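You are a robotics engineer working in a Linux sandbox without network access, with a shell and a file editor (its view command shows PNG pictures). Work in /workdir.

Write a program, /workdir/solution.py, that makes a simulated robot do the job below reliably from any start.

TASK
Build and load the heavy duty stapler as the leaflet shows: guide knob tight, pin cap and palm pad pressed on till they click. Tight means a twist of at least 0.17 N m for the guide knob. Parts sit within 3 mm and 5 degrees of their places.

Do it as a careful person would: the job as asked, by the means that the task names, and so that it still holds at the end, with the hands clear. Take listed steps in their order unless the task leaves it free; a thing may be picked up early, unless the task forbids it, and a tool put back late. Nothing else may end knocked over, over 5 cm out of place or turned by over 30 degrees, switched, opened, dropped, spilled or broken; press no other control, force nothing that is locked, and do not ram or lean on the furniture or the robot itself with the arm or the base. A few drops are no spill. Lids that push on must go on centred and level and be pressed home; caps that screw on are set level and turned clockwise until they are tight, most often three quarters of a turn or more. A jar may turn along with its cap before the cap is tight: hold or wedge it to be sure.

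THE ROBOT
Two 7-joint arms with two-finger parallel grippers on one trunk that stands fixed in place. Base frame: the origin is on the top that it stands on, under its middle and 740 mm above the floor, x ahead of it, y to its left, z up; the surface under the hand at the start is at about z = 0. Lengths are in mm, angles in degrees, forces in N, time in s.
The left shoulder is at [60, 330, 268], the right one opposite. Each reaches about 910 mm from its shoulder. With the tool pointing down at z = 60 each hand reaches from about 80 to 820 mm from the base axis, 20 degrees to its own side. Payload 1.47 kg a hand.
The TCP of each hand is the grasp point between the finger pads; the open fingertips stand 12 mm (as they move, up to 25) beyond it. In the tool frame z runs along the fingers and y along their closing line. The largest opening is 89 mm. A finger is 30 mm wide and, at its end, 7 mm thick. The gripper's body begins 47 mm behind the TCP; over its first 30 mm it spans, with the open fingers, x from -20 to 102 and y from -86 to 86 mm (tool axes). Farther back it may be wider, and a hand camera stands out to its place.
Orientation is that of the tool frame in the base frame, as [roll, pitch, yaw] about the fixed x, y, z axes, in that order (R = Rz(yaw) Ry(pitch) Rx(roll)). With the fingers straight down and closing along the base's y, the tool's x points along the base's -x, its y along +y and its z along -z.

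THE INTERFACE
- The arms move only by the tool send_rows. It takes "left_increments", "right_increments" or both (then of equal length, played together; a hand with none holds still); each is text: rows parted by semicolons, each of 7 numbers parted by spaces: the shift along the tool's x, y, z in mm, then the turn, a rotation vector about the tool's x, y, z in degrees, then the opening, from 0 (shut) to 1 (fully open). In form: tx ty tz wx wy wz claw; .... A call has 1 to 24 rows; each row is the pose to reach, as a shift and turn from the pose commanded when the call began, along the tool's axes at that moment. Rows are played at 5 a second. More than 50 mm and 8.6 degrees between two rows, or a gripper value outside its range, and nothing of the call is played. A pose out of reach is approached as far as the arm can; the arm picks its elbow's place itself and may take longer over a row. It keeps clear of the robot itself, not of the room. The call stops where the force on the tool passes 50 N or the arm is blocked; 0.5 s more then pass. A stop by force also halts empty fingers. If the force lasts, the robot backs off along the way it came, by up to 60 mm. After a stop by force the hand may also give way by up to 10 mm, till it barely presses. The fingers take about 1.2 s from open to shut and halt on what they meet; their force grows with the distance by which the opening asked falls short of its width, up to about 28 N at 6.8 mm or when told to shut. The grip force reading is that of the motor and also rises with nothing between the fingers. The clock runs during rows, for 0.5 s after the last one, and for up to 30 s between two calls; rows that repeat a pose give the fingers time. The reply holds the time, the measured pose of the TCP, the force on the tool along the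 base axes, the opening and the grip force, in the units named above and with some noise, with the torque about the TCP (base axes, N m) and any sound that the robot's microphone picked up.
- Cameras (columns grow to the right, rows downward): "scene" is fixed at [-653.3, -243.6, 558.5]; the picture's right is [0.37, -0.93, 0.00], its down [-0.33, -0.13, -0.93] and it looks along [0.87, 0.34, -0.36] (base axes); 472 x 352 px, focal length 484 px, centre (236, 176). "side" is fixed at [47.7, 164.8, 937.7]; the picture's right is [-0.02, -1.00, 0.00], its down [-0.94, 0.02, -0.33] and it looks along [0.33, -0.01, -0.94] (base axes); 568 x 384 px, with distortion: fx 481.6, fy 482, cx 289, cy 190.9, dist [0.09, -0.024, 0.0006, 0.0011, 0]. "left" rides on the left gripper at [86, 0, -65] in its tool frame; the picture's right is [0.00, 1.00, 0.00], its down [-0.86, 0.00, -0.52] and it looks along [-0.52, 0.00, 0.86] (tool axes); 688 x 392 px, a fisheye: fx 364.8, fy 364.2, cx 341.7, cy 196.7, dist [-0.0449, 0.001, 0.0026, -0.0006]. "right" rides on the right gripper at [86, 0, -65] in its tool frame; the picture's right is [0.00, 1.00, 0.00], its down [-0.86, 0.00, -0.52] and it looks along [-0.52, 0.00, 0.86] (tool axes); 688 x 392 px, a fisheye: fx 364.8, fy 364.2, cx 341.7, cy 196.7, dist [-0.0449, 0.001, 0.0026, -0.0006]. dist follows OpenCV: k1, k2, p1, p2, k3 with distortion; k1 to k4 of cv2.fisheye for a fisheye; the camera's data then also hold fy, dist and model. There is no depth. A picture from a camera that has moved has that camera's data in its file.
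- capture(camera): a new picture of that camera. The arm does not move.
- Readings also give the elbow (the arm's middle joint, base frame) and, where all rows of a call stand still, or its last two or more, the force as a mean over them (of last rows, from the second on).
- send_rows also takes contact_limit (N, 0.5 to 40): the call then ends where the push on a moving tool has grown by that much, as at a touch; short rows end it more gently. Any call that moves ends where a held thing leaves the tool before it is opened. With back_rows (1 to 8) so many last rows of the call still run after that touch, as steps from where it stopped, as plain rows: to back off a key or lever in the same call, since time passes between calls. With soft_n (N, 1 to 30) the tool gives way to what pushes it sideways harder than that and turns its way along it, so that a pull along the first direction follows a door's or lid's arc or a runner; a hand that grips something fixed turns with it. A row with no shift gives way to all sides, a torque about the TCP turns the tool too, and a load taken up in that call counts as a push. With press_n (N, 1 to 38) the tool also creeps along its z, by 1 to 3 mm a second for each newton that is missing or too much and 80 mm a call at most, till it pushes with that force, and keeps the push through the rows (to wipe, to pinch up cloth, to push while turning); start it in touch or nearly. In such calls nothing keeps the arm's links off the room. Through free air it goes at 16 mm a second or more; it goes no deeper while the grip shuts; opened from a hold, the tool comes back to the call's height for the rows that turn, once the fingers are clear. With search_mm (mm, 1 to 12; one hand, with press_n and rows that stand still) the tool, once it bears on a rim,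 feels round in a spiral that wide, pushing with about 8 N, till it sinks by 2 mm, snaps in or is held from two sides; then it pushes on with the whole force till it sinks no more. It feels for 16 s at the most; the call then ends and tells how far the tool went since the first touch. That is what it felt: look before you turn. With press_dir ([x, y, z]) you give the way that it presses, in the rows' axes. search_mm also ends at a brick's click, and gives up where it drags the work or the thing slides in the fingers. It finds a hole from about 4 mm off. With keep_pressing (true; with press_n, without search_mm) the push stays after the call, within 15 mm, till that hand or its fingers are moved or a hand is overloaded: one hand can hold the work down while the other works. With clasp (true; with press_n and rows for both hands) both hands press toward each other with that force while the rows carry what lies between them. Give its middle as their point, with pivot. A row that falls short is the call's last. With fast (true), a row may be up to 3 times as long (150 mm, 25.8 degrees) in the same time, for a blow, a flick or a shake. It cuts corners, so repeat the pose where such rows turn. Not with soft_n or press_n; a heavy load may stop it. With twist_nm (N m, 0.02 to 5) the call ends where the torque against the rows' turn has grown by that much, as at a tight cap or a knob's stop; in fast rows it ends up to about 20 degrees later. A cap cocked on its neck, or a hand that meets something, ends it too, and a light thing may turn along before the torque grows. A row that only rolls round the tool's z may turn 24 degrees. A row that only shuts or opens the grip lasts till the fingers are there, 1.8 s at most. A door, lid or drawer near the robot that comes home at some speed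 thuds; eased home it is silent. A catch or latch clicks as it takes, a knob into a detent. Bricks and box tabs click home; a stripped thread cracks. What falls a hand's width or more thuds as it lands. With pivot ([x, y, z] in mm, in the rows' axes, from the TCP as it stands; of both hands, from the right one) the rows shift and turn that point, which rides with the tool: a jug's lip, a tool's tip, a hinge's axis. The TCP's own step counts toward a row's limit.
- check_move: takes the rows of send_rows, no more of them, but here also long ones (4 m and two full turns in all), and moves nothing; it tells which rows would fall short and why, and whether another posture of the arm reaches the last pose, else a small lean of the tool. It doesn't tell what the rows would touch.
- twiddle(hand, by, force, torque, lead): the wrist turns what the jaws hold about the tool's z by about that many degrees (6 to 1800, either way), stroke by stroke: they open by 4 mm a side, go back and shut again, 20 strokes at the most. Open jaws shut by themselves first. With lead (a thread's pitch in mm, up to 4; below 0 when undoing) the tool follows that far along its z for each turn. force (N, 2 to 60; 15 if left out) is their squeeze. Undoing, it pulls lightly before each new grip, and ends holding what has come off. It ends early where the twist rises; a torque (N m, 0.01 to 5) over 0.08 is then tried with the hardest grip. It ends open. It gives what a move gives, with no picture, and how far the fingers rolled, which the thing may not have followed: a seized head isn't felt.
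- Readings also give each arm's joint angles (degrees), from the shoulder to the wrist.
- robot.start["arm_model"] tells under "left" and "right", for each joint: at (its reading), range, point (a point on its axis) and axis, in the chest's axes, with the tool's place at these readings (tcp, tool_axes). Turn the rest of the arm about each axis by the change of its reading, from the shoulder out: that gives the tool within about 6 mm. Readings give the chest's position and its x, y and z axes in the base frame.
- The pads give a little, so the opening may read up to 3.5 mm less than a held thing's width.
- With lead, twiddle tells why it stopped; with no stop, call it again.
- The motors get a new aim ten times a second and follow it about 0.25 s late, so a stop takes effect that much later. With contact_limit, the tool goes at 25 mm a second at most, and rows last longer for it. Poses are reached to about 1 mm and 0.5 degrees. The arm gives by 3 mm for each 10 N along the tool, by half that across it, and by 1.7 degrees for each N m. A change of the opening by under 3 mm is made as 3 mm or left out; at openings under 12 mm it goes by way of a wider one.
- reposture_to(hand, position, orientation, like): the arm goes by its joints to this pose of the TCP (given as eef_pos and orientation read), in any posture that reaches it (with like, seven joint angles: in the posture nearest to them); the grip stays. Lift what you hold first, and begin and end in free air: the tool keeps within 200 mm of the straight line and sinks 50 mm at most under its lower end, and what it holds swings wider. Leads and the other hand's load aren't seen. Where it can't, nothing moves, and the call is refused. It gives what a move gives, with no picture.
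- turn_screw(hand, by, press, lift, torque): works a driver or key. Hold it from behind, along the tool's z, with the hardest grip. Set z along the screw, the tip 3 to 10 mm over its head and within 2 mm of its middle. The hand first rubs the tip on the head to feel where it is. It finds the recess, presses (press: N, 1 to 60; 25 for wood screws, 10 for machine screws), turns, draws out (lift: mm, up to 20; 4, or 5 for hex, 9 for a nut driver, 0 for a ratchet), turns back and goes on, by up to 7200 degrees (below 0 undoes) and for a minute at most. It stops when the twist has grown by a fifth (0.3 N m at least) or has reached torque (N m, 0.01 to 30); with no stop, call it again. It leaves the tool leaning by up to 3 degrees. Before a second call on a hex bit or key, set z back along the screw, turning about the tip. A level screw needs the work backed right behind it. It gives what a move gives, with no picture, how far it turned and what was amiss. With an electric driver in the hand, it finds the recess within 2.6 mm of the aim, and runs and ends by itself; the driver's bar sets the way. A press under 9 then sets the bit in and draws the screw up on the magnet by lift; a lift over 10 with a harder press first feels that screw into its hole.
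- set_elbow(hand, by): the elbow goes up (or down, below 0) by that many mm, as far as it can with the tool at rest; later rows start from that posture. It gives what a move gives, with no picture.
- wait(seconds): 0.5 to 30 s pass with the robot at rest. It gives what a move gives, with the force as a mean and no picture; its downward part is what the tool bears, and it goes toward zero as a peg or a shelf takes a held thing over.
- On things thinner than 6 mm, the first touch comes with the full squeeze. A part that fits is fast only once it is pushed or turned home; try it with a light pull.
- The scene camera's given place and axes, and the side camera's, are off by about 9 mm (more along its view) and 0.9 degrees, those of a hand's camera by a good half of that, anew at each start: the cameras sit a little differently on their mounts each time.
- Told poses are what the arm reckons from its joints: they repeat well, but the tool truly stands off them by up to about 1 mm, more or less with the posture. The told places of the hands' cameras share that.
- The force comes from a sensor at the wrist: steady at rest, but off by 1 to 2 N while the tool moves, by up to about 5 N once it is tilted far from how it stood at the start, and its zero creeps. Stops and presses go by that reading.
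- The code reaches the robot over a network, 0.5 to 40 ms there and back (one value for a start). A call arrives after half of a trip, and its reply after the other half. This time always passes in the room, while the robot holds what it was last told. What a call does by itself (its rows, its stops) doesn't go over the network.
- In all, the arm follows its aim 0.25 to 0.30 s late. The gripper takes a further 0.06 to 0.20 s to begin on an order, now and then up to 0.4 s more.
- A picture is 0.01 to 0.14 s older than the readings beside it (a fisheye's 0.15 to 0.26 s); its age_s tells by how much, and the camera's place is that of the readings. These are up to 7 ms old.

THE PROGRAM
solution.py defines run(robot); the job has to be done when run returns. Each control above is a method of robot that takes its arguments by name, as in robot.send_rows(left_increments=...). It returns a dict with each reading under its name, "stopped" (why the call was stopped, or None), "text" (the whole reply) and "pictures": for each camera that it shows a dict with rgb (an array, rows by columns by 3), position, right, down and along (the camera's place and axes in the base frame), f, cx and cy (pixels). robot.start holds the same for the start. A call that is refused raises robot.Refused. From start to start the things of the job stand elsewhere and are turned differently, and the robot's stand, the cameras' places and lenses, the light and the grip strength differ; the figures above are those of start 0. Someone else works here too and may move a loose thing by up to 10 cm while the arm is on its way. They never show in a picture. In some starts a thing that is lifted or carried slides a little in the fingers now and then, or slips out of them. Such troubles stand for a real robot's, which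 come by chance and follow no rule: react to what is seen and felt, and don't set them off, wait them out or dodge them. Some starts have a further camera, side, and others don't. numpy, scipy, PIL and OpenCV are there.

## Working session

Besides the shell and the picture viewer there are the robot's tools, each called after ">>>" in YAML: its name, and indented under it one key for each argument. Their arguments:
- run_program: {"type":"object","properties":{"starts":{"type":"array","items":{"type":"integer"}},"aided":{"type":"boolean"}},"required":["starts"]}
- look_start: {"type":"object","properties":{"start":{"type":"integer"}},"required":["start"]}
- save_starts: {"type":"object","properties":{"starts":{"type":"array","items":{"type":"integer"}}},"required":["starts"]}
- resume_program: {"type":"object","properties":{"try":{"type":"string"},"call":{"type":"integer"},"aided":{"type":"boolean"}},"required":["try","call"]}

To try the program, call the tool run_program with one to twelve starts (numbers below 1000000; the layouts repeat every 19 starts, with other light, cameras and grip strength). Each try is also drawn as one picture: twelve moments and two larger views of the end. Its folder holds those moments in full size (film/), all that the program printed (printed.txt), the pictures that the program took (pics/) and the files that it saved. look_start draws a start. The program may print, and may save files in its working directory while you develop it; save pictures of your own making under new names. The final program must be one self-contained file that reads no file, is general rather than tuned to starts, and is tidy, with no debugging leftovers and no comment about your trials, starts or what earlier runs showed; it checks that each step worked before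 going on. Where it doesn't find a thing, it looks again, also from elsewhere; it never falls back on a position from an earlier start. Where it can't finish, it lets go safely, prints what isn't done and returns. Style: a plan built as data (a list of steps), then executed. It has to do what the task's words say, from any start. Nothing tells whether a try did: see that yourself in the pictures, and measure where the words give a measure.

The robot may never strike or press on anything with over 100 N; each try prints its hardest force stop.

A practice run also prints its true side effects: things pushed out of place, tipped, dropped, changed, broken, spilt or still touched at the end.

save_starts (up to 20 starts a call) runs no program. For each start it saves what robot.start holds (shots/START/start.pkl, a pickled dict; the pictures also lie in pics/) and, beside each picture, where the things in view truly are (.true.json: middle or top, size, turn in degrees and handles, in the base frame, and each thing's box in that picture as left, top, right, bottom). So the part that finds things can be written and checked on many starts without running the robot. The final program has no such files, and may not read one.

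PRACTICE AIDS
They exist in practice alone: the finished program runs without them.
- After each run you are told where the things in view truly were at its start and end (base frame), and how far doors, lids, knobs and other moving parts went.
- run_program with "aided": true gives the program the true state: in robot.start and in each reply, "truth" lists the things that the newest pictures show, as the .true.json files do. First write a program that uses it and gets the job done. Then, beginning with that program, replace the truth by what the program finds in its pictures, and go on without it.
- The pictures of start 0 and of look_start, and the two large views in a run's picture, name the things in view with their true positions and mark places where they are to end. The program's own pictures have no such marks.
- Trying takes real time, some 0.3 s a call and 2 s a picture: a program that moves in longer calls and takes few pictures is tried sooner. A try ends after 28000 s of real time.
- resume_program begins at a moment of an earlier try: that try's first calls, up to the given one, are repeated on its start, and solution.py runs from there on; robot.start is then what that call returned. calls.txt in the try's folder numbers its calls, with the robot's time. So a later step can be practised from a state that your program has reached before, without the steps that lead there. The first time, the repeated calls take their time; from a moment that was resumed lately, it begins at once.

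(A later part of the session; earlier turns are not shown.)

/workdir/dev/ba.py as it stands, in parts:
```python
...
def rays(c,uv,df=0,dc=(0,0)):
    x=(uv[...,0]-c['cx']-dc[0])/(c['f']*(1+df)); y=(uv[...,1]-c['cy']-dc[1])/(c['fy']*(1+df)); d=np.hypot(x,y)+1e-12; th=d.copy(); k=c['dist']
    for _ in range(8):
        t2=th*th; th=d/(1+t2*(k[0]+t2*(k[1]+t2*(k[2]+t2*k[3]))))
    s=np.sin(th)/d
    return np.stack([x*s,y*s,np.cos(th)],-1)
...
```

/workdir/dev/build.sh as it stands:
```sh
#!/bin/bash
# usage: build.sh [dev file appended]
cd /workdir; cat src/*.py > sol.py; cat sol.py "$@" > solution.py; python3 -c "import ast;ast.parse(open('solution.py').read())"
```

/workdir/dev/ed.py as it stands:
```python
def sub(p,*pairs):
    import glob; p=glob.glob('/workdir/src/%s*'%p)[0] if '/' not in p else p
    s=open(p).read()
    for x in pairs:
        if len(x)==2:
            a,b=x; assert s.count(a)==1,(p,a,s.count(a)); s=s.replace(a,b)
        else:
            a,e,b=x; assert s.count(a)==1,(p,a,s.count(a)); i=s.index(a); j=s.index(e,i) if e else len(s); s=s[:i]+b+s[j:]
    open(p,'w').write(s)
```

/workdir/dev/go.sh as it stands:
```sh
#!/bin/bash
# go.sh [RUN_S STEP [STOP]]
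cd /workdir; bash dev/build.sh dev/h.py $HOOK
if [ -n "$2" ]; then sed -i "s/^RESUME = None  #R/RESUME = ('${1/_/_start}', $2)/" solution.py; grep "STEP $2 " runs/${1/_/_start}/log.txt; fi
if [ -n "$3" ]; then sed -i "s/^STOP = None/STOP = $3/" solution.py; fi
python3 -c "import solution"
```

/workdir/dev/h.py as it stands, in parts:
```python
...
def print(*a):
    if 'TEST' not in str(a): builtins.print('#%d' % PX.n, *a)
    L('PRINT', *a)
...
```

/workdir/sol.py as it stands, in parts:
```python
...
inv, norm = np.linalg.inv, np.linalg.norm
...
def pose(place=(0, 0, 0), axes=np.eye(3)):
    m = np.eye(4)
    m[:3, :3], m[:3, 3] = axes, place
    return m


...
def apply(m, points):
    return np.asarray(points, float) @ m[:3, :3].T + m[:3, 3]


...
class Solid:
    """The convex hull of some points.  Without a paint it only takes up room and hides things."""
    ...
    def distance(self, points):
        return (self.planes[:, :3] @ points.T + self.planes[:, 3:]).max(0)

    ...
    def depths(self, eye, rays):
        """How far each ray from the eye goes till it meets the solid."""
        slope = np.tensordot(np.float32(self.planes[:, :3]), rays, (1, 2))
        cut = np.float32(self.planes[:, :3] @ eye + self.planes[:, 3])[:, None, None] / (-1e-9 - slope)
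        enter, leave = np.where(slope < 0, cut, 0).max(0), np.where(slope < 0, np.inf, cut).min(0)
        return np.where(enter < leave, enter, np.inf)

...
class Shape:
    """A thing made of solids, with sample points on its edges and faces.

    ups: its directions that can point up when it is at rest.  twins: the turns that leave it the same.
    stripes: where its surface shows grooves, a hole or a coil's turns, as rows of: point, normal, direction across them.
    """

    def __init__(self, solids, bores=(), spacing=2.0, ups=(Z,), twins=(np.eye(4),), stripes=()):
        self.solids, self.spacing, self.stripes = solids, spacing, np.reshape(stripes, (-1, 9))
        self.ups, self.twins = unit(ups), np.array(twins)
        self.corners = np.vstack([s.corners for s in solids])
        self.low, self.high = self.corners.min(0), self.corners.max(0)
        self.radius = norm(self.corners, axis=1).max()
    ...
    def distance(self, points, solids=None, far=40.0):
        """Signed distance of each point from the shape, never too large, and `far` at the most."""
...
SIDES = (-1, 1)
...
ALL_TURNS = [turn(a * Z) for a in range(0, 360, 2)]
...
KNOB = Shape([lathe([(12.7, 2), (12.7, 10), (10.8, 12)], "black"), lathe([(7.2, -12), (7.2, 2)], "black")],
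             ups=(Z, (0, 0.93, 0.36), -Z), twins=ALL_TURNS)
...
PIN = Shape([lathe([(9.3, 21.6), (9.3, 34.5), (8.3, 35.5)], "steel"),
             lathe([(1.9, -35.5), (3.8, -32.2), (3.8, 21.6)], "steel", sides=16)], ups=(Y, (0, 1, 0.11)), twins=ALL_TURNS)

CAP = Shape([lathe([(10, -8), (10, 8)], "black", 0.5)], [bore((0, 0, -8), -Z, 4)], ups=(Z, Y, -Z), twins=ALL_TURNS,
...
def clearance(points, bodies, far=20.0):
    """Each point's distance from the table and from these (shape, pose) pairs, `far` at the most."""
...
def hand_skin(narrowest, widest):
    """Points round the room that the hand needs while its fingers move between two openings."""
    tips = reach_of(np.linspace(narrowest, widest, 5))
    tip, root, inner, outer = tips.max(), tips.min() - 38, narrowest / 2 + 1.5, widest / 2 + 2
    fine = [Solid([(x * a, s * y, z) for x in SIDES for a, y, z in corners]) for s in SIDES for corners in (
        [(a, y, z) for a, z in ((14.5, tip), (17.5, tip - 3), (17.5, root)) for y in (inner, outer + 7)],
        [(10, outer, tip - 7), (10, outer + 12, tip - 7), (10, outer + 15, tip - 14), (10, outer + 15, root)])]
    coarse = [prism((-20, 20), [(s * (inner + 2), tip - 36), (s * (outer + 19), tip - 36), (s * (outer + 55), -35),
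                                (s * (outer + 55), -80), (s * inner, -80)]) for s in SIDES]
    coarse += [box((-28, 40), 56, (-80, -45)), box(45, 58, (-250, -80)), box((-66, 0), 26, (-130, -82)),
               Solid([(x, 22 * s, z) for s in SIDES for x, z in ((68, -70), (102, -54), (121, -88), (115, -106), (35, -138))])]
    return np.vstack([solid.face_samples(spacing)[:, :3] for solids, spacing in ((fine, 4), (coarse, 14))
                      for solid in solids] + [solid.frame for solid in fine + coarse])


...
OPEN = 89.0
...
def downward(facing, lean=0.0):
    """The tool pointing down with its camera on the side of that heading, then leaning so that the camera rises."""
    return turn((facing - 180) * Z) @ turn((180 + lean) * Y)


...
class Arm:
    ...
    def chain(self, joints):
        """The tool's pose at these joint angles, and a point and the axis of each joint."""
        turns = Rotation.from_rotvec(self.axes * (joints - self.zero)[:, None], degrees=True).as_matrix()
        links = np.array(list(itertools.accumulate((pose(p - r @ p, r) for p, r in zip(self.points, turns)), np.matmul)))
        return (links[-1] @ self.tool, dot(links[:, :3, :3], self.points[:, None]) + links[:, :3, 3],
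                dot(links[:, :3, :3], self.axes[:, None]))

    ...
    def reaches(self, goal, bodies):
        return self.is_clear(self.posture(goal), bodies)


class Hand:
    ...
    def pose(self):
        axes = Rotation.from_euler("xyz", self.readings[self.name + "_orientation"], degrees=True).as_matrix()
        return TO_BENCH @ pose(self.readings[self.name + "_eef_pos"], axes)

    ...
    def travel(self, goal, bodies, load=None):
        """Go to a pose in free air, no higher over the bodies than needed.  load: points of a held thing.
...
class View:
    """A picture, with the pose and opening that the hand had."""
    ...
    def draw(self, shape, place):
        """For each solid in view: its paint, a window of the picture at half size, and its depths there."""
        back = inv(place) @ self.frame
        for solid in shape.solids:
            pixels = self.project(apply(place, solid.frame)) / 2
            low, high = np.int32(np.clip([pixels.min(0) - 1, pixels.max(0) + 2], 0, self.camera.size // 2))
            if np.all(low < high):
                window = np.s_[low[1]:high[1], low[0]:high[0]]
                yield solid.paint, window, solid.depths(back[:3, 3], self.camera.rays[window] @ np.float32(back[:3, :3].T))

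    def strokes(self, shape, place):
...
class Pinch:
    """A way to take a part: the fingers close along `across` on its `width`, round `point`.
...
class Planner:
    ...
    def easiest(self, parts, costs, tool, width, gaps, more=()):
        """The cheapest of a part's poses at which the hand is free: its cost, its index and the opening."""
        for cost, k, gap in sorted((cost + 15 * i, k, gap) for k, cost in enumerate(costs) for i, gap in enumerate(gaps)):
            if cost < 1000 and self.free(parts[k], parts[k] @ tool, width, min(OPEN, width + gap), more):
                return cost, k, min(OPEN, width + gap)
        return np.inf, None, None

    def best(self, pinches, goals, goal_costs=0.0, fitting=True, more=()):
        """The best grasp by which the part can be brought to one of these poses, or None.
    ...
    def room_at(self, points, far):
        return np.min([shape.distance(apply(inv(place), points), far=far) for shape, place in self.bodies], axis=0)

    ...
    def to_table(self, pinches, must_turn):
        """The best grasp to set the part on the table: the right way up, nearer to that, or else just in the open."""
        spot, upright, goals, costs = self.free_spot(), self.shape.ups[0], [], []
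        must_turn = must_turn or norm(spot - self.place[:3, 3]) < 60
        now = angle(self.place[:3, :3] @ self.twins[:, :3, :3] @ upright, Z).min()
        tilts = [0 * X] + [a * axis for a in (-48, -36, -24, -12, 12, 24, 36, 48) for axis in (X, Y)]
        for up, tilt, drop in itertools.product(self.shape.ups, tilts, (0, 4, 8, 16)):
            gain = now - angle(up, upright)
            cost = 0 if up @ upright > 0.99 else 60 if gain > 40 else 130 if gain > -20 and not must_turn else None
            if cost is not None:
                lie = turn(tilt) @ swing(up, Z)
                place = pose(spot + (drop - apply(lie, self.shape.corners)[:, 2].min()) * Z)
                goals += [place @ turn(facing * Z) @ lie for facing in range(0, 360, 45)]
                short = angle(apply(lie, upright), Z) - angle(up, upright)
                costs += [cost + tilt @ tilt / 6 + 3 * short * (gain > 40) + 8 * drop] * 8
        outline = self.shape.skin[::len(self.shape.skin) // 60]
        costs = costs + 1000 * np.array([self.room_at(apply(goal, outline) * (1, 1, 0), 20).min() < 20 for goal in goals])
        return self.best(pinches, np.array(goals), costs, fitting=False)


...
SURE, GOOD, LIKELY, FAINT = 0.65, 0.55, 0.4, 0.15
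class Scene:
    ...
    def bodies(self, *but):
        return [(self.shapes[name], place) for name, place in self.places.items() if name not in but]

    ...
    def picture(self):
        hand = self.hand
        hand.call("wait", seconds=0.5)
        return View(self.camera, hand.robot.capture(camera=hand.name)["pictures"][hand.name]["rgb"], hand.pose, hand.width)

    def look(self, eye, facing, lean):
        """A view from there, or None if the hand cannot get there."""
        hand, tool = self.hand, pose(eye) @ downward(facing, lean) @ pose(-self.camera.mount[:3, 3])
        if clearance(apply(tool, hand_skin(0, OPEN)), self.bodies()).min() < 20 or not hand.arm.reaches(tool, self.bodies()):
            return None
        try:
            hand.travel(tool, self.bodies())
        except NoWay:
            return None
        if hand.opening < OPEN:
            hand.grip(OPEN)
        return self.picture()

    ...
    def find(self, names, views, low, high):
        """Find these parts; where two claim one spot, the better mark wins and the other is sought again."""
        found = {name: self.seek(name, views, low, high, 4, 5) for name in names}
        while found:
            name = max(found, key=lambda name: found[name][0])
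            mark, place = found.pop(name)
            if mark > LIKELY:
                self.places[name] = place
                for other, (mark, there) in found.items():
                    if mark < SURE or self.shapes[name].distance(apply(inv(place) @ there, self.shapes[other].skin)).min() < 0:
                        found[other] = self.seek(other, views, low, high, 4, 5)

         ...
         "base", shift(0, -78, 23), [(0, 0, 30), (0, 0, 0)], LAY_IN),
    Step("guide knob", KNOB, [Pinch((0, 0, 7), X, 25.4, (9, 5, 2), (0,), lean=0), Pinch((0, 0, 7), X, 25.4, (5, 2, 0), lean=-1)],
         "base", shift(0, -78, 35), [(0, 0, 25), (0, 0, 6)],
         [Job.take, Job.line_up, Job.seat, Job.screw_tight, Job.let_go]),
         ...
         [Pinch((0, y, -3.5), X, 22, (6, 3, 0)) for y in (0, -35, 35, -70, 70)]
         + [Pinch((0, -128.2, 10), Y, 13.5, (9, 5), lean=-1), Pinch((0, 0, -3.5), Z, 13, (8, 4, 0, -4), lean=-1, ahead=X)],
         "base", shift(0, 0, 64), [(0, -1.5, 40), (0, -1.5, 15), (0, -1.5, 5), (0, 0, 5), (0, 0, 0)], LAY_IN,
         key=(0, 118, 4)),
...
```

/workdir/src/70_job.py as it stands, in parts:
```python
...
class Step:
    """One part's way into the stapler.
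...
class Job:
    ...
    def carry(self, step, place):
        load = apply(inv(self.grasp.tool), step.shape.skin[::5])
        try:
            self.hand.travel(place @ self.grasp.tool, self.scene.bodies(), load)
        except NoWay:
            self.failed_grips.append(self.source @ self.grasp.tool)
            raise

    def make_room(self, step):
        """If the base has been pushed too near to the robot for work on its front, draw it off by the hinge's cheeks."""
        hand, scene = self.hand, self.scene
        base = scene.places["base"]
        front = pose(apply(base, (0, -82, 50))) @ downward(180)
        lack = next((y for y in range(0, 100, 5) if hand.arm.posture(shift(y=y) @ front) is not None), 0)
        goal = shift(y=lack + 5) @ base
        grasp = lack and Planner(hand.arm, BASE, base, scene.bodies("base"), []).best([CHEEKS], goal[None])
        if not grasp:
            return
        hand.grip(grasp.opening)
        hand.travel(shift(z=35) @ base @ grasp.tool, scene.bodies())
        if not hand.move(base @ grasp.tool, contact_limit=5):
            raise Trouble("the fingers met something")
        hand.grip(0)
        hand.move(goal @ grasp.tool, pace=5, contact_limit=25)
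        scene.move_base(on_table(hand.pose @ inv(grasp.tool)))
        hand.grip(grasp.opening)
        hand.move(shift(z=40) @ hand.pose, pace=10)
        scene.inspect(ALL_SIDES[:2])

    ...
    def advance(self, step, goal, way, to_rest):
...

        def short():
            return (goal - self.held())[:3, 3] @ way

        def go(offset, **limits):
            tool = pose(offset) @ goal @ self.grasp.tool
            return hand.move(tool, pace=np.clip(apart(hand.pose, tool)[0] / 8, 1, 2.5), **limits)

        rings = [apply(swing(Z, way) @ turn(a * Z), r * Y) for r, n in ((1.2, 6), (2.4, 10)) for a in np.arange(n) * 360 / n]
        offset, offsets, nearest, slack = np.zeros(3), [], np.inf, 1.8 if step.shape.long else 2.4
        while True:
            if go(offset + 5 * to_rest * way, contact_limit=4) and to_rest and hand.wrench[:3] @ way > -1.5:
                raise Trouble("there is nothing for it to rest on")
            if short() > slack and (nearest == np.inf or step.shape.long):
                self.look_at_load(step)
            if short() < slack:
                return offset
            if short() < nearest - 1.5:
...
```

```bash
cd /workdir/dev && python3 - <<'E'
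from ed import sub
sub('20',
('''    stripes: where its surface shows grooves, a hole or a coil's turns, as rows of: point, normal, direction across them.''',
 '''    stripes: where it shows grooves, a hole or a coil's turns, as rows of: point, normal, direction across them.'''),
(''' "steel", sides=16)], ups=(Y, (0, 1, 0.11)), twins=ALL_TURNS)''',''' "steel", sides=16)],
            ups=(Y, (0, 1, 0.11)), twins=ALL_TURNS)'''),
('''               Solid([(x, 22 * s, z) for s in SIDES for x, z in ((68,''','''               Solid([(x, 22 * s, z) for s in SIDES
                      for x, z in ((68,'''))
sub('30',
('''        links = np.array(list(itertools.accumulate((pose(p - r @ p, r) for p, r in zip(self.points, turns)), np.matmul)))
''','''        hinges = [pose(p - r @ p, r) for p, r in zip(self.points, turns)]
        links = np.array(list(itertools.accumulate(hinges, np.matmul)))
'''))
sub('40',
('''                yield solid.paint, window, solid.depths(back[:3, 3], self.camera.rays[window] @ np.float32(back[:3, :3].T))
''','''                rays = self.camera.rays[window] @ np.float32(back[:3, :3].T)
                yield solid.paint, window, solid.depths(back[:3, 3], rays)
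'''))
sub('50',
('''        for cost, k, gap in sorted((cost + 15 * i, k, gap) for k, cost in enumerate(costs) for i, gap in enumerate(gaps)):
''','''        options = [(cost + 15 * i, k, gap) for k, cost in enumerate(costs) for i, gap in enumerate(gaps)]
        for cost, k, gap in sorted(options):
'''),
('''        costs = costs + 1000 * np.array([self.room_at(apply(goal, outline) * (1, 1, 0), 20).min() < 20 for goal in goals])
        return self.best(pinches, np.array(goals), costs, fitting=False)
''','''        cramped = np.array([self.room_at(apply(goal, outline) * (1, 1, 0), 20).min() < 20 for goal in goals])
        return self.best(pinches, np.array(goals), costs + 1000 * cramped, fitting=False)
'''))
sub('60',
('''        return View(self.camera, hand.robot.capture(camera=hand.name)["pictures"][hand.name]["rgb"], hand.pose, hand.width)
''','''        rgb = hand.robot.capture(camera=hand.name)["pictures"][hand.name]["rgb"]
        return View(self.camera, rgb, hand.pose, hand.width)
'''),
('''        hand, tool = self.hand, pose(eye) @ downward(facing, lean) @ pose(-self.camera.mount[:3, 3])
''','''        except NoWay:''','''        hand, bodies = self.hand, self.bodies()
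        tool = pose(eye) @ downward(facing, lean) @ pose(-self.camera.mount[:3, 3])
        if clearance(apply(tool, hand_skin(0, OPEN)), bodies).min() < 20 or not hand.arm.reaches(tool, bodies):
            return None
        try:
            hand.travel(tool, bodies)
'''),
('''                    if mark < SURE or self.shapes[name].distance(apply(inv(place) @ there, self.shapes[other].skin)).min() < 0:
''','''                    gap = self.shapes[name].distance(apply(inv(place) @ there, self.shapes[other].skin)).min()
                    if mark < SURE or gap < 0:
'''))
sub('70',
('''"""If the base has been pushed too near to the robot for work on its front, draw it off by the hinge's cheeks."""''',
 '''"""If the base stands too near to the robot for work on its front, draw it off by the hinge's cheeks."""'''),
('''r * Y) for r, n in ((1.2, 6), (2.4, 10)) for a''','''r * Y)
                 for r, n in ((1.2, 6), (2.4, 10)) for a'''))
sub('90',
('''    Step("guide knob", KNOB, [Pinch''','''    Step("guide knob", KNOB,
         [Pinch'''),
('''(9, 5), lean=-1), Pinch((0, 0, -3.5), Z''','''(9, 5), lean=-1),
            Pinch((0, 0, -3.5), Z'''))
E
cd ..; awk 'length>120{print FILENAME":"FNR": "$0}' src/*.py; du -sh runs/* | sort -h | tail -8; du -sh runs/043_start3104/*| sort -h | tail -4; dev/go.sh
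```

```text
39M	runs/043_start3171
39M	runs/043_start3177
39M	runs/043_start3191
39M	runs/043_start3204
189M	runs/043_start3144
223M	runs/043_start3164
285M	runs/043_start3136
306M	runs/043_start3184
2.7M	runs/043_start3104/state_6.pkl
2.7M	runs/043_start3104/state_7.pkl
2.7M	runs/043_start3104/state_8.pkl
2.7M	runs/043_start3104/state_9.pkl
```

```bash
cd /workdir && rm -f runs/0{29,30,31,32,33,34,35,36,37,38,39,41,42}_*/state_*.pkl && dev/go.sh "" "" 3 && grep -n "^STOP" solution.py; python3 -c "print([ (s,s%19) for s in range(3990,4012)])"
```

```text
1894:STOP = 3
[(3990, 0), (3991, 1), (3992, 2), (3993, 3), (3994, 4), (3995, 5), (3996, 6), (3997, 7), (3998, 8), (3999, 9), (4000, 10), (4001, 11), (4002, 12), (4003, 13), (4004, 14), (4005, 15), (4006, 16), (4007, 17), (4008, 18), (4009, 0), (4010, 1), (4011, 2)]
```

>>> run_program:
  starts: [3992]
  aided: true

```text
start 3992: the program ran to its end; ended at 705 s after 469 calls; force stops 0; side effects: none; picture: runs/044_start3992/film.png
truly, at the start (base frame, mm): stapler base middle [337.0, 124.0, 42.0], turned -130.0 degrees; anvil middle [424.0, 430.0, 12.0], turned 124.0 degrees; paper guide middle [626.0, 290.0, 14.0], turned 74.0 degrees; return spring middle [505.0, 181.0, 26.0], turned -168.0 degrees; staple magazine middle [243.0, 51.0, 30.0], turned -135.0 degrees; copper staple strip middle [556.0, 343.0, 18.0], turned -43.0 degrees; copper staple strip middle [482.0, 320.0, 18.0], turned -135.0 degrees; sprung pusher middle [445.0, 283.0, 19.0], turned -135.0 degrees; stapler lever middle [196.0, 9.0, 48.0], turned -135.0 degrees; hinge pin middle [383.0, 333.0, 24.0], turned -45.0 degrees; guide knob middle [437.0, 153.0, 11.0], turned 172.0 degrees; pin cap middle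 [418.0, 207.0, 16.0], turned 142.0 degrees; palm pad middle [386.0, 263.0, 16.0], turned -135.0 degrees; stapler leaflet middle [536.0, -58.0, 133.0], turned -135.0 degrees; long parts board middle [223.0, 32.0, 13.0], turned -135.0 degrees; small parts board middle [460.0, 297.0, 13.0], turned -135.0 degrees
truly, at the end (base frame, mm): stapler base middle [337.0, 124.0, 42.0], turned -130.0 degrees; anvil middle [243.0, 204.0, 23.0], turned -130.0 degrees; paper guide middle [278.0, 174.0, 23.0], turned -131.0 degrees; return spring middle [505.0, 181.0, 26.0], turned -168.0 degrees; staple magazine middle [243.0, 51.0, 30.0], turned -135.0 degrees; copper staple strip middle [556.0, 343.0, 18.0], turned -43.0 degrees; copper staple strip middle [482.0, 320.0, 18.0], turned -135.0 degrees; sprung pusher middle [445.0, 283.0, 19.0], turned -135.0 degrees; stapler lever middle [196.0, 9.0, 48.0], turned -135.0 degrees; hinge pin middle [383.0, 333.0, 24.0], turned -45.0 degrees; guide knob middle [278.0, 175.0, 35.0], turned -99.0 degrees; pin cap middle [418.0, 207.0, 16.0], turned 142.0 degrees; palm pad middle [386.0, 263.0, 16.0], turned -135.0 degrees; long parts board middle [223.0, 32.0, 13.0], turned -135.0 degrees; small parts board middle [460.0, 297.0, 13.0], turned -135.0 degrees; stapler leaflet middle [536.0, -58.0, 133.0], turned -135.0 degrees
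#469 ALL DONE
#469 t705 pics 49 real 909 cpu 136
```

```bash
cd /workdir && dev/go.sh && grep -n "^STOP\|^RESUME\|def hook" solution.py; cp -r src dev/src_045; python3 -c "
import random; random.seed(45)
print([19*random.randint(220,50000)+l for l in (0,1,2,8,9,10,11,12,14,15,17,18)])"
```

```text
1893:RESUME = None  #R
1894:STOP = None
[342703, 524268, 611859, 325022, 106143, 381701, 425972, 31077, 94254, 607179, 17934, 147192]
```

>>> run_program:
  starts: [342703,524268,611859,325022,106143,381701,425972,31077,94254,607179,17934,147192]

```text
start 342703: the program ran to its end; ended at 1691 s after 1159 calls; force stops 0; side effects: none; picture: runs/045_start342703/film.png
truly, at the start (base frame, mm): stapler base middle [352.0, 133.0, 42.0], turned -131.0 degrees; anvil middle [396.0, 464.0, 5.0], turned -57.0 degrees; paper guide middle [557.0, 270.0, 23.0], turned -135.0 degrees; return spring middle [537.0, 162.0, 9.0], turned -134.0 degrees; staple magazine middle [243.0, 51.0, 30.0], turned -135.0 degrees; copper staple strip middle [516.0, 354.0, 18.0], turned -135.0 degrees; copper staple strip middle [505.0, 416.0, 16.0], turned -33.0 degrees; sprung pusher middle [506.0, 280.0, 19.0], turned 144.0 degrees; stapler lever middle [196.0, 9.0, 48.0], turned -135.0 degrees; hinge pin middle [383.0, 333.0, 24.0], turned -45.0 degrees; guide knob middle [453.0, 162.0, 20.0], turned 78.0 degrees; pin cap middle [424.0, 222.0, 16.0], turned -135.0 degrees; palm pad middle [432.0, 296.0, 16.0], turned 84.0 degrees; stapler leaflet middle [550.0, -52.0, 133.0], turned -134.0 degrees; small parts board middle [460.0, 297.0, 13.0], turned -135.0 degrees; long parts board middle [223.0, 32.0, 13.0], turned -135.0 degrees
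truly, at the end (base frame, mm): stapler base middle [352.0, 133.0, 42.0], turned -131.0 degrees; anvil middle [260.0, 215.0, 23.0], turned 49.0 degrees; paper guide middle [294.0, 185.0, 23.0], turned -131.0 degrees; return spring middle [314.0, 167.0, 36.0], turned 159.0 degrees; staple magazine middle [353.0, 133.0, 64.0], turned -131.0 degrees; copper staple strip middle [278.0, 197.0, 67.0], turned -131.0 degrees; copper staple strip middle [313.0, 168.0, 67.0], turned -131.0 degrees; sprung pusher middle [357.0, 129.0, 67.0], turned -131.0 degrees; stapler lever middle [350.0, 135.0, 89.0], turned -131.0 degrees; hinge pin middle [439.0, 54.0, 68.0], turned -41.0 degrees; guide knob middle [294.0, 184.0, 35.0], turned 20.0 degrees; pin cap middle [461.0, 79.0, 68.0], turned -41.0 degrees; palm pad middle [262.0, 212.0, 121.0], turned 85.0 degrees; small parts board middle [460.0, 297.0, 13.0], turned -135.0 degrees; long parts board middle [223.0, 32.0, 13.0], turned -135.0 degrees; stapler leaflet middle [550.0, -52.0, 133.0], turned -134.0 degrees
#1159 ALL DONE
#1159 t1691 pics 155 real 2663 cpu 249

start 524268: the program ran to its end; ended at 2039 s after 1369 calls; force stops 0; side effects: none; picture: runs/045_start524268/film.png
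truly, at the start (base frame, mm): stapler base middle [331.0, 127.0, 42.0], turned -138.0 degrees; anvil middle [511.0, 464.0, 5.0], turned -98.0 degrees; paper guide middle [590.0, 289.0, 20.0], turned -10.0 degrees; return spring middle [537.0, 239.0, 26.0], turned -167.0 degrees; staple magazine middle [243.0, 51.0, 30.0], turned -135.0 degrees; copper staple strip middle [562.0, 368.0, 6.0], turned -147.0 degrees; copper staple strip middle [480.0, 391.0, 18.0], turned -65.0 degrees; sprung pusher middle [457.0, 176.0, 18.0], turned 165.0 degrees; stapler lever middle [196.0, 9.0, 48.0], turned -135.0 degrees; hinge pin middle [383.0, 333.0, 24.0], turned -45.0 degrees; guide knob middle [495.0, 341.0, 20.0], turned 111.0 degrees; pin cap middle [448.0, 239.0, 16.0], turned -108.0 degrees; palm pad middle [386.0, 263.0, 16.0], turned -135.0 degrees; stapler leaflet middle [505.0, -81.0, 133.0], turned -139.0 degrees; long parts board middle [223.0, 32.0, 13.0], turned -135.0 degrees; small parts board middle [460.0, 297.0, 13.0], turned -135.0 degrees
truly, at the end (base frame, mm): stapler base middle [331.0, 127.0, 42.0], turned -138.0 degrees; anvil middle [248.0, 219.0, 23.0], turned -138.0 degrees; paper guide middle [280.0, 185.0, 23.0], turned -138.0 degrees; return spring middle [297.0, 165.0, 36.0], turned 154.0 degrees; staple magazine middle [331.0, 127.0, 64.0], turned -138.0 degrees; copper staple strip middle [265.0, 200.0, 67.0], turned 42.0 degrees; copper staple strip middle [296.0, 166.0, 67.0], turned -138.0 degrees; sprung pusher middle [336.0, 122.0, 67.0], turned -138.0 degrees; stapler lever middle [330.0, 129.0, 89.0], turned -138.0 degrees; hinge pin middle [409.0, 39.0, 68.0], turned -48.0 degrees; guide knob middle [279.0, 185.0, 35.0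], turned 87.0 degrees; pin cap middle [434.0, 62.0, 68.0], turned -48.0 degrees; palm pad middle [251.0, 215.0, 121.0], turned -142.0 degrees; long parts board middle [223.0, 32.0, 13.0], turned -135.0 degrees; small parts board middle [460.0, 297.0, 13.0], turned -135.0 degrees; stapler leaflet middle [505.0, -81.0, 133.0], turned -139.0 degrees
#640 front strip: it slipped out of the fingers
#1369 ALL DONE
#1369 t2039 pics 188 real 3015 cpu 315

start 611859: the program ran to its end; ended at 1696 s after 1141 calls; force stops 0; side effects: none; picture: runs/045_start611859/film.png
truly, at the start (base frame, mm): stapler base middle [337.0, 124.0, 42.0], turned -130.0 degrees; anvil middle [424.0, 430.0, 12.0], turned 124.0 degrees; paper guide middle [626.0, 290.0, 14.0], turned 74.0 degrees; return spring middle [505.0, 181.0, 26.0], turned -168.0 degrees; staple magazine middle [243.0, 51.0, 30.0], turned -135.0 degrees; copper staple strip middle [556.0, 343.0, 18.0], turned -43.0 degrees; copper staple strip middle [482.0, 320.0, 18.0], turned -135.0 degrees; sprung pusher middle [445.0, 283.0, 19.0], turned -135.0 degrees; stapler lever middle [196.0, 9.0, 48.0], turned -135.0 degrees; hinge pin middle [383.0, 333.0, 24.0], turned -45.0 degrees; guide knob middle [437.0, 153.0, 11.0], turned 172.0 degrees; pin cap middle [418.0, 207.0, 16.0], turned 142.0 degrees; palm pad middle [386.0, 263.0, 16.0], turned -135.0 degrees; stapler leaflet middle [536.0, -58.0, 133.0], turned -135.0 degrees; long parts board middle [223.0, 32.0, 13.0], turned -135.0 degrees; small parts board middle [460.0, 297.0, 13.0], turned -135.0 degrees
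truly, at the end (base frame, mm): stapler base middle [337.0, 124.0, 42.0], turned -130.0 degrees; anvil middle [243.0, 204.0, 23.0], turned -130.0 degrees; paper guide middle [279.0, 174.0, 23.0], turned -130.0 degrees; return spring middle [298.0, 157.0, 36.0], turned 145.0 degrees; staple magazine middle [337.0, 124.0, 64.0], turned -130.0 degrees; copper staple strip middle [297.0, 157.0, 67.0], turned -130.0 degrees; copper staple strip middle [262.0, 187.0, 67.0], turned -130.0 degrees; sprung pusher middle [342.0, 119.0, 67.0], turned -130.0 degrees; stapler lever middle [335.0, 126.0, 89.0], turned -130.0 degrees; hinge pin middle [425.0, 46.0, 68.0], turned -41.0 degrees; guide knob middle [278.0, 175.0, 35.0], turned 94.0 degrees; pin cap middle [447.0, 72.0, 68.0], turned 140.0 degrees; palm pad middle [246.0, 201.0, 121.0], turned -129.0 degrees; long parts board middle [223.0, 32.0, 13.0], turned -135.0 degrees; small parts board middle [460.0, 297.0, 13.0], turned -135.0 degrees; stapler leaflet middle [536.0, -58.0, 133.0], turned -135.0 degrees
#1141 ALL DONE
#1141 t1696 pics 157 real 2658 cpu 258

start 325022: the program ran to its end; ended at 1662 s after 1126 calls; force stops 0; side effects: none; picture: runs/045_start325022/film.png
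truly, at the start (base frame, mm): stapler base middle [359.0, 142.0, 42.0], turned -138.0 degrees; anvil middle [377.0, 496.0, 5.0], turned 100.0 degrees; paper guide middle [548.0, 284.0, 23.0], turned 32.0 degrees; return spring middle [587.0, 212.0, 9.0], turned -136.0 degrees; staple magazine middle [243.0, 51.0, 30.0], turned -135.0 degrees; copper staple strip middle [451.0, 372.0, 18.0], turned -177.0 degrees; copper staple strip middle [482.0, 320.0, 18.0], turned -135.0 degrees; sprung pusher middle [445.0, 283.0, 19.0], turned -135.0 degrees; stapler lever middle [196.0, 9.0, 48.0], turned -135.0 degrees; hinge pin middle [383.0, 333.0, 24.0], turned -45.0 degrees; guide knob middle [496.0, 154.0, 11.0], turned 34.0 degrees; pin cap middle [424.0, 222.0, 16.0], turned -135.0 degrees; palm pad middle [529.0, 390.0, 13.0], turned 134.0 degrees; stapler leaflet middle [537.0, -61.0, 133.0], turned -133.0 degrees; long parts board middle [223.0, 32.0, 13.0], turned -135.0 degrees; small parts board middle [460.0, 297.0, 13.0], turned -135.0 degrees
truly, at the end (base frame, mm): stapler base middle [359.0, 141.0, 42.0], turned -138.0 degrees; anvil middle [276.0, 233.0, 23.0], turned -138.0 degrees; paper guide middle [307.0, 199.0, 23.0], turned -138.0 degrees; return spring middle [325.0, 179.0, 36.0], turned -31.0 degrees; staple magazine middle [359.0, 141.0, 64.0], turned -138.0 degrees; copper staple strip middle [324.0, 179.0, 67.0], turned -138.0 degrees; copper staple strip middle [294.0, 213.0, 67.0], turned -138.0 degrees; sprung pusher middle [364.0, 136.0, 67.0], turned -138.0 degrees; stapler lever middle [357.0, 144.0, 89.0], turned -138.0 degrees; hinge pin middle [436.0, 53.0, 68.0], turned -47.0 degrees; guide knob middle [306.0, 199.0, 35.0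], turned 170.0 degrees; pin cap middle [462.0, 76.0, 68.0], turned -47.0 degrees; palm pad middle [279.0, 230.0, 121.0], turned 106.0 degrees; small parts board middle [460.0, 297.0, 13.0], turned -135.0 degrees; long parts board middle [223.0, 32.0, 13.0], turned -135.0 degrees; stapler leaflet middle [537.0, -61.0, 133.0], turned -133.0 degrees
#1126 ALL DONE
#1126 t1662 pics 153 real 2629 cpu 256

start 106143: the program ran to its end; ended at 1588 s after 1097 calls; force stops 0; side effects: none; picture: runs/045_start106143/film.png
truly, at the start (base frame, mm): stapler base middle [333.0, 136.0, 42.0], turned -131.0 degrees; anvil middle [444.0, 500.0, 5.0], turned 27.0 degrees; paper guide middle [576.0, 285.0, 23.0], turned -81.0 degrees; return spring middle [549.0, 188.0, 9.0], turned 46.0 degrees; staple magazine middle [253.0, 52.0, 30.0], turned -133.0 degrees; copper staple strip middle [510.0, 368.0, 18.0], turned 126.0 degrees; copper staple strip middle [482.0, 320.0, 18.0], turned -135.0 degrees; sprung pusher middle [445.0, 283.0, 19.0], turned -135.0 degrees; stapler lever middle [208.0, 8.0, 48.0], turned -133.0 degrees; hinge pin middle [383.0, 333.0, 24.0], turned -45.0 degrees; guide knob middle [467.0, 180.0, 20.0], turned -135.0 degrees; pin cap middle [436.0, 214.0, 16.0], turned -99.0 degrees; palm pad middle [376.0, 238.0, 16.0], turned 166.0 degrees; stapler leaflet middle [566.0, -17.0, 133.0], turned -139.0 degrees; small parts board middle [460.0, 297.0, 13.0], turned -135.0 degrees; long parts board middle [233.0, 32.0, 13.0], turned -133.0 degrees
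truly, at the end (base frame, mm): stapler base middle [333.0, 135.0, 42.0], turned -131.0 degrees; anvil middle [240.0, 217.0, 23.0], turned 49.0 degrees; paper guide middle [274.0, 187.0, 23.0], turned -131.0 degrees; return spring middle [295.0, 169.0, 36.0], turned 156.0 degrees; staple magazine middle [334.0, 135.0, 64.0], turned -131.0 degrees; copper staple strip middle [259.0, 199.0, 67.0], turned 49.0 degrees; copper staple strip middle [294.0, 169.0, 67.0], turned -131.0 degrees; sprung pusher middle [339.0, 131.0, 67.0], turned -131.0 degrees; stapler lever middle [331.0, 137.0, 89.0], turned -131.0 degrees; hinge pin middle [420.0, 56.0, 68.0], turned -41.0 degrees; guide knob middle [275.0, 187.0, 35.0], turned -156.0 degrees; pin cap middle [442.0, 82.0, 68.0], turned -41.0 degrees; palm pad middle [243.0, 214.0, 121.0], turned 158.0 degrees; long parts board middle [233.0, 32.0, 13.0], turned -133.0 degrees; small parts board middle [460.0, 297.0, 13.0], turned -135.0 degrees; stapler leaflet middle [566.0, -17.0, 133.0], turned -139.0 degrees
#1097 ALL DONE
#1097 t1588 pics 149 real 2456 cpu 250

start 381701: the simulator could not run this start; take another

start 425972: the program ran to its end; ended at 2043 s after 1433 calls; force stops 0; side effects: none; picture: runs/045_start425972/film.png
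truly, at the start (base frame, mm): stapler base middle [355.0, 145.0, 42.0], turned -138.0 degrees; anvil middle [521.0, 461.0, 5.0], turned -65.0 degrees; paper guide middle [557.0, 270.0, 23.0], turned -135.0 degrees; return spring middle [530.0, 166.0, 9.0], turned 48.0 degrees; staple magazine middle [243.0, 51.0, 30.0], turned -135.0 degrees; copper staple strip middle [515.0, 382.0, 18.0], turned 35.0 degrees; copper staple strip middle [482.0, 320.0, 18.0], turned -135.0 degrees; sprung pusher middle [445.0, 283.0, 19.0], turned -135.0 degrees; stapler lever middle [196.0, 9.0, 48.0], turned -135.0 degrees; hinge pin middle [383.0, 333.0, 24.0], turned -45.0 degrees; guide knob middle [436.0, 156.0, 11.0], turned 143.0 degrees; pin cap middle [424.0, 222.0, 16.0], turned -135.0 degrees; palm pad middle [386.0, 263.0, 16.0], turned -135.0 degrees; stapler leaflet middle [620.0, 21.0, 133.0], turned -133.0 degrees; long parts board middle [223.0, 32.0, 13.0], turned -135.0 degrees; small parts board middle [460.0, 297.0, 13.0], turned -135.0 degrees
truly, at the end (base frame, mm): stapler base middle [294.0, 147.0, 42.0], turned -142.0 degrees; anvil middle [216.0, 244.0, 23.0], turned 38.0 degrees; paper guide middle [245.0, 209.0, 23.0], turned -142.0 degrees; return spring middle [263.0, 188.0, 36.0], turned -75.0 degrees; staple magazine middle [294.0, 148.0, 64.0], turned -142.0 degrees; copper staple strip middle [234.0, 224.0, 67.0], turned 38.0 degrees; copper staple strip middle [262.0, 189.0, 67.0], turned -142.0 degrees; sprung pusher middle [298.0, 143.0, 67.0], turned -142.0 degrees; stapler lever middle [292.0, 150.0, 89.0], turned -142.0 degrees; hinge pin middle [365.0, 54.0, 68.0], turned -52.0 degrees; guide knob middle [245.0, 208.0, 35.0],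 turned 103.0 degrees; pin cap middle [392.0, 75.0, 68.0], turned -51.0 degrees; palm pad middle [220.0, 241.0, 121.0], turned -134.0 degrees; long parts board middle [223.0, 32.0, 13.0], turned -135.0 degrees; small parts board middle [460.0, 297.0, 13.0], turned -135.0 degrees
#1433 ALL DONE
#1433 t2043 pics 199 real 3042 cpu 315

start 31077: the program ran to its end; ended at 1607 s after 1115 calls; force stops 0; side effects: none; picture: runs/045_start31077/film.png
truly, at the start (base frame, mm): stapler base middle [307.0, 98.0, 42.0], turned -140.0 degrees; anvil middle [467.0, 452.0, 5.0], turned -161.0 degrees; paper guide middle [542.0, 266.0, 21.0], turned -164.0 degrees; return spring middle [469.0, 182.0, 26.0], turned -135.0 degrees; staple magazine middle [208.0, 16.0, 30.0], turned -135.0 degrees; copper staple strip middle [462.0, 124.0, 10.0], turned -48.0 degrees; copper staple strip middle [448.0, 348.0, 18.0], turned 117.0 degrees; sprung pusher middle [410.0, 247.0, 19.0], turned -135.0 degrees; stapler lever middle [161.0, -27.0, 48.0], turned -135.0 degrees; hinge pin middle [348.0, 298.0, 24.0], turned -45.0 degrees; guide knob middle [431.0, 144.0, 20.0], turned -135.0 degrees; pin cap middle [389.0, 187.0, 16.0], turned -135.0 degrees; palm pad middle [327.0, 200.0, 13.0], turned 135.0 degrees; stapler leaflet middle [490.0, -107.0, 133.0], turned -137.0 degrees; small parts board middle [424.0, 262.0, 13.0], turned -135.0 degrees; long parts board middle [187.0, -4.0, 13.0], turned -135.0 degrees
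truly, at the end (base frame, mm): stapler base middle [307.0, 98.0, 42.0], turned -140.0 degrees; anvil middle [227.0, 192.0, 23.0], turned -140.0 degrees; paper guide middle [256.0, 157.0, 23.0], turned -139.0 degrees; return spring middle [274.0, 137.0, 36.0], turned 169.0 degrees; staple magazine middle [307.0, 98.0, 64.0], turned -139.0 degrees; copper staple strip middle [244.0, 172.0, 67.0], turned -139.0 degrees; copper staple strip middle [273.0, 137.0, 67.0], turned 41.0 degrees; sprung pusher middle [312.0, 92.0, 67.0], turned -139.0 degrees; stapler lever middle [306.0, 100.0, 89.0], turned -139.0 degrees; hinge pin middle [382.0, 7.0, 68.0], turned -49.0 degrees; guide knob middle [257.0, 157.0, 35.0], turned -136.0 degrees; pin cap middle [408.0, 29.0, 68.0], turned -49.0 degrees; palm pad middle [230.0, 189.0, 121.0], turned 87.0 degrees; small parts board middle [424.0, 262.0, 13.0], turned -135.0 degrees; long parts board middle [187.0, -4.0, 13.0], turned -135.0 degrees; stapler leaflet middle [490.0, -107.0, 133.0], turned -137.0 degrees
#1115 ALL DONE
#1115 t1607 pics 152 real 2594 cpu 261

start 94254: the program ran to its end; ended at 1776 s after 1190 calls; force stops 0; side effects: none; picture: runs/045_start94254/film.png
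truly, at the start (base frame, mm): stapler base middle [340.0, 146.0, 42.0], turned -128.0 degrees; anvil middle [479.0, 414.0, 13.0], turned 152.0 degrees; paper guide middle [588.0, 293.0, 20.0], turned -96.0 degrees; return spring middle [534.0, 158.0, 9.0], turned 45.0 degrees; staple magazine middle [243.0, 51.0, 30.0], turned -135.0 degrees; copper staple strip middle [519.0, 372.0, 18.0], turned 119.0 degrees; copper staple strip middle [482.0, 320.0, 18.0], turned -135.0 degrees; sprung pusher middle [445.0, 283.0, 19.0], turned -135.0 degrees; stapler lever middle [196.0, 9.0, 48.0], turned -135.0 degrees; hinge pin middle [383.0, 333.0, 24.0], turned -45.0 degrees; guide knob middle [440.0, 152.0, 11.0], turned -78.0 degrees; pin cap middle [408.0, 213.0, 16.0], turned -1.0 degrees; palm pad middle [386.0, 263.0, 16.0], turned -135.0 degrees; stapler leaflet middle [591.0, -7.0, 133.0], turned -136.0 degrees; small parts board middle [460.0, 297.0, 13.0], turned -135.0 degrees; long parts board middle [223.0, 32.0, 13.0], turned -135.0 degrees
truly, at the end (base frame, mm): stapler base middle [340.0, 146.0, 42.0], turned -128.0 degrees; anvil middle [243.0, 222.0, 23.0], turned -128.0 degrees; paper guide middle [279.0, 194.0, 23.0], turned -129.0 degrees; return spring middle [300.0, 177.0, 36.0], turned 30.0 degrees; staple magazine middle [340.0, 145.0, 64.0], turned -128.0 degrees; copper staple strip middle [263.0, 205.0, 67.0], turned 52.0 degrees; copper staple strip middle [298.0, 177.0, 67.0], turned -128.0 degrees; sprung pusher middle [345.0, 141.0, 67.0], turned -128.0 degrees; stapler lever middle [338.0, 147.0, 89.0], turned -128.0 degrees; hinge pin middle [431.0, 71.0, 68.0], turned -38.0 degrees; guide knob middle [279.0, 194.0, 35.0],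 turned 139.0 degrees; pin cap middle [452.0, 97.0, 68.0], turned 142.0 degrees; palm pad middle [246.0, 220.0, 121.0], turned -140.0 degrees; small parts board middle [460.0, 297.0, 13.0], turned -135.0 degrees; long parts board middle [223.0, 32.0, 13.0], turned -135.0 degrees; stapler leaflet middle [591.0, -7.0, 133.0], turned -136.0 degrees
#1190 ALL DONE
#1190 t1776 pics 157 real 2743 cpu 265

start 607179: the program ran to its end; ended at 2135 s after 1516 calls; force stops 0; side effects: none; picture: runs/045_start607179/film.png
truly, at the start (base frame, mm): stapler base middle [343.0, 135.0, 42.0], turned -133.0 degrees; anvil middle [437.0, 514.0, 5.0], turned -47.0 degrees; paper guide middle [626.0, 265.0, 14.0], turned 50.0 degrees; return spring middle [546.0, 179.0, 9.0], turned 42.0 degrees; staple magazine middle [243.0, 51.0, 30.0], turned -135.0 degrees; copper staple strip middle [521.0, 381.0, 18.0], turned 6.0 degrees; copper staple strip middle [518.0, 280.0, 18.0], turned 120.0 degrees; sprung pusher middle [445.0, 283.0, 19.0], turned -135.0 degrees; stapler lever middle [196.0, 9.0, 48.0], turned -135.0 degrees; hinge pin middle [383.0, 333.0, 24.0], turned -45.0 degrees; guide knob middle [467.0, 180.0, 20.0], turned -135.0 degrees; pin cap middle [481.0, 222.0, 16.0], turned -93.0 degrees; palm pad middle [409.0, 204.0, 16.0], turned 179.0 degrees; stapler leaflet middle [577.0, -4.0, 133.0], turned -134.0 degrees; long parts board middle [223.0, 32.0, 13.0], turned -135.0 degrees; small parts board middle [460.0, 297.0, 13.0], turned -135.0 degrees
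truly, at the end (base frame, mm): stapler base middle [293.0, 134.0, 42.0], turned -134.0 degrees; anvil middle [204.0, 219.0, 23.0], turned -134.0 degrees; paper guide middle [237.0, 188.0, 23.0], turned -134.0 degrees; return spring middle [257.0, 170.0, 36.0], turned 108.0 degrees; staple magazine middle [293.0, 133.0, 64.0], turned -134.0 degrees; copper staple strip middle [222.0, 201.0, 67.0], turned 46.0 degrees; copper staple strip middle [255.0, 170.0, 67.0], turned 46.0 degrees; sprung pusher middle [298.0, 128.0, 67.0], turned -133.0 degrees; stapler lever middle [291.0, 136.0, 89.0], turned -134.0 degrees; hinge pin middle [376.0, 50.0, 68.0], turned -44.0 degrees; guide knob middle [237.0, 188.0, 35.0], turned -149.0 degrees; pin cap middle [400.0, 75.0, 68.0], turned -44.0 degrees; palm pad middle [207.0, 217.0, 121.0], turned -179.0 degrees; long parts board middle [223.0, 32.0, 13.0], turned -135.0 degrees; small parts board middle [460.0, 297.0, 13.0], turned -135.0 degrees; stapler leaflet middle [577.0, -4.0, 133.0], turned -134.0 degrees
#338 paper guide: it slipped out of the fingers
#1516 ALL DONE
#1516 t2135 pics 215 real 3012 cpu 287

start 17934: the program ran to its end; ended at 1573 s after 1077 calls; force stops 0; side effects: none; picture: runs/045_start17934/film.png
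truly, at the start (base frame, mm): stapler base middle [361.0, 145.0, 42.0], turned -134.0 degrees; anvil middle [453.0, 503.0, 5.0], turned 94.0 degrees; paper guide middle [577.0, 299.0, 22.0], turned -98.0 degrees; return spring middle [530.0, 337.0, 26.0], turned 142.0 degrees; staple magazine middle [243.0, 51.0, 30.0], turned -135.0 degrees; copper staple strip middle [483.0, 394.0, 18.0], turned -13.0 degrees; copper staple strip middle [482.0, 320.0, 18.0], turned -135.0 degrees; sprung pusher middle [445.0, 283.0, 19.0], turned -135.0 degrees; stapler lever middle [196.0, 9.0, 48.0], turned -135.0 degrees; hinge pin middle [383.0, 333.0, 24.0], turned -45.0 degrees; guide knob middle [419.0, 203.0, 20.0], turned -83.0 degrees; pin cap middle [520.0, 181.0, 12.0], turned 58.0 degrees; palm pad middle [386.0, 263.0, 16.0], turned -135.0 degrees; stapler leaflet middle [521.0, -73.0, 133.0], turned -133.0 degrees; small parts board middle [460.0, 297.0, 13.0], turned -135.0 degrees; long parts board middle [223.0, 32.0, 13.0], turned -135.0 degrees
truly, at the end (base frame, mm): stapler base middle [361.0, 145.0, 42.0], turned -133.0 degrees; anvil middle [271.0, 230.0, 23.0], turned -134.0 degrees; paper guide middle [305.0, 198.0, 23.0], turned -133.0 degrees; return spring middle [324.0, 180.0, 36.0], turned 107.0 degrees; staple magazine middle [361.0, 145.0, 64.0], turned -133.0 degrees; copper staple strip middle [323.0, 180.0, 67.0], turned -133.0 degrees; copper staple strip middle [289.0, 212.0, 67.0], turned -134.0 degrees; sprung pusher middle [366.0, 140.0, 67.0], turned -133.0 degrees; stapler lever middle [359.0, 147.0, 89.0], turned -134.0 degrees; hinge pin middle [445.0, 63.0, 68.0], turned -43.0 degrees; guide knob middle [304.0, 199.0, 35.0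], turned -108.0 degrees; pin cap middle [468.0, 87.0, 68.0], turned 137.0 degrees; palm pad middle [275.0, 228.0, 121.0], turned -138.0 degrees; small parts board middle [460.0, 297.0, 13.0], turned -135.0 degrees; long parts board middle [223.0, 32.0, 13.0], turned -135.0 degrees; stapler leaflet middle [521.0, -73.0, 133.0], turned -133.0 degrees
truly, parts that move: desktop drawer slides from 0 (shut) to 200 (open) mm: 200 at the start, 200 to 200 on the way, 200 at the end
#1077 ALL DONE
#1077 t1573 pics 148 real 2505 cpu 259

start 147192: the program ran to its end; ended at 1713 s after 1163 calls; force stops 0; side effects: none; picture: runs/045_start147192/film.png
truly, at the start (base frame, mm): stapler base middle [337.0, 143.0, 42.0], turned -136.0 degrees; anvil middle [433.0, 495.0, 5.0], turned -95.0 degrees; paper guide middle [565.0, 304.0, 23.0], turned -108.0 degrees; return spring middle [530.0, 361.0, 26.0], turned 106.0 degrees; staple magazine middle [247.0, 52.0, 30.0], turned -136.0 degrees; copper staple strip middle [467.0, 370.0, 18.0], turned 130.0 degrees; copper staple strip middle [482.0, 320.0, 18.0], turned -135.0 degrees; sprung pusher middle [493.0, 243.0, 19.0], turned -20.0 degrees; stapler lever middle [199.0, 10.0, 48.0], turned -136.0 degrees; hinge pin middle [383.0, 333.0, 24.0], turned -45.0 degrees; guide knob middle [514.0, 115.0, 11.0], turned -115.0 degrees; pin cap middle [409.0, 218.0, 16.0], turned -33.0 degrees; palm pad middle [386.0, 263.0, 16.0], turned -135.0 degrees; stapler leaflet middle [565.0, -13.0, 133.0], turned -138.0 degrees; small parts board middle [460.0, 297.0, 13.0], turned -135.0 degrees; long parts board middle [226.0, 33.0, 13.0], turned -136.0 degrees
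truly, at the end (base frame, mm): stapler base middle [337.0, 143.0, 42.0], turned -136.0 degrees; anvil middle [251.0, 231.0, 23.0], turned -136.0 degrees; paper guide middle [284.0, 199.0, 23.0], turned -136.0 degrees; return spring middle [302.0, 180.0, 36.0], turned 66.0 degrees; staple magazine middle [338.0, 143.0, 64.0], turned -136.0 degrees; copper staple strip middle [301.0, 181.0, 67.0], turned 44.0 degrees; copper staple strip middle [269.0, 213.0, 67.0], turned -136.0 degrees; sprung pusher middle [342.0, 139.0, 67.0], turned -136.0 degrees; stapler lever middle [336.0, 145.0, 89.0], turned -136.0 degrees; hinge pin middle [417.0, 57.0, 68.0], turned -46.0 degrees; guide knob middle [283.0, 199.0, 35.0], turned 95.0 degrees; pin cap middle [442.0, 81.0, 68.0], turned 134.0 degrees; palm pad middle [254.0, 229.0, 121.0], turned -149.0 degrees; small parts board middle [460.0, 297.0, 13.0], turned -135.0 degrees; long parts board middle [226.0, 33.0, 13.0], turned -136.0 degrees; stapler leaflet middle [565.0, -13.0, 133.0], turned -138.0 degrees
#1163 ALL DONE
#1163 t1713 pics 158 real 2714 cpu 302
```

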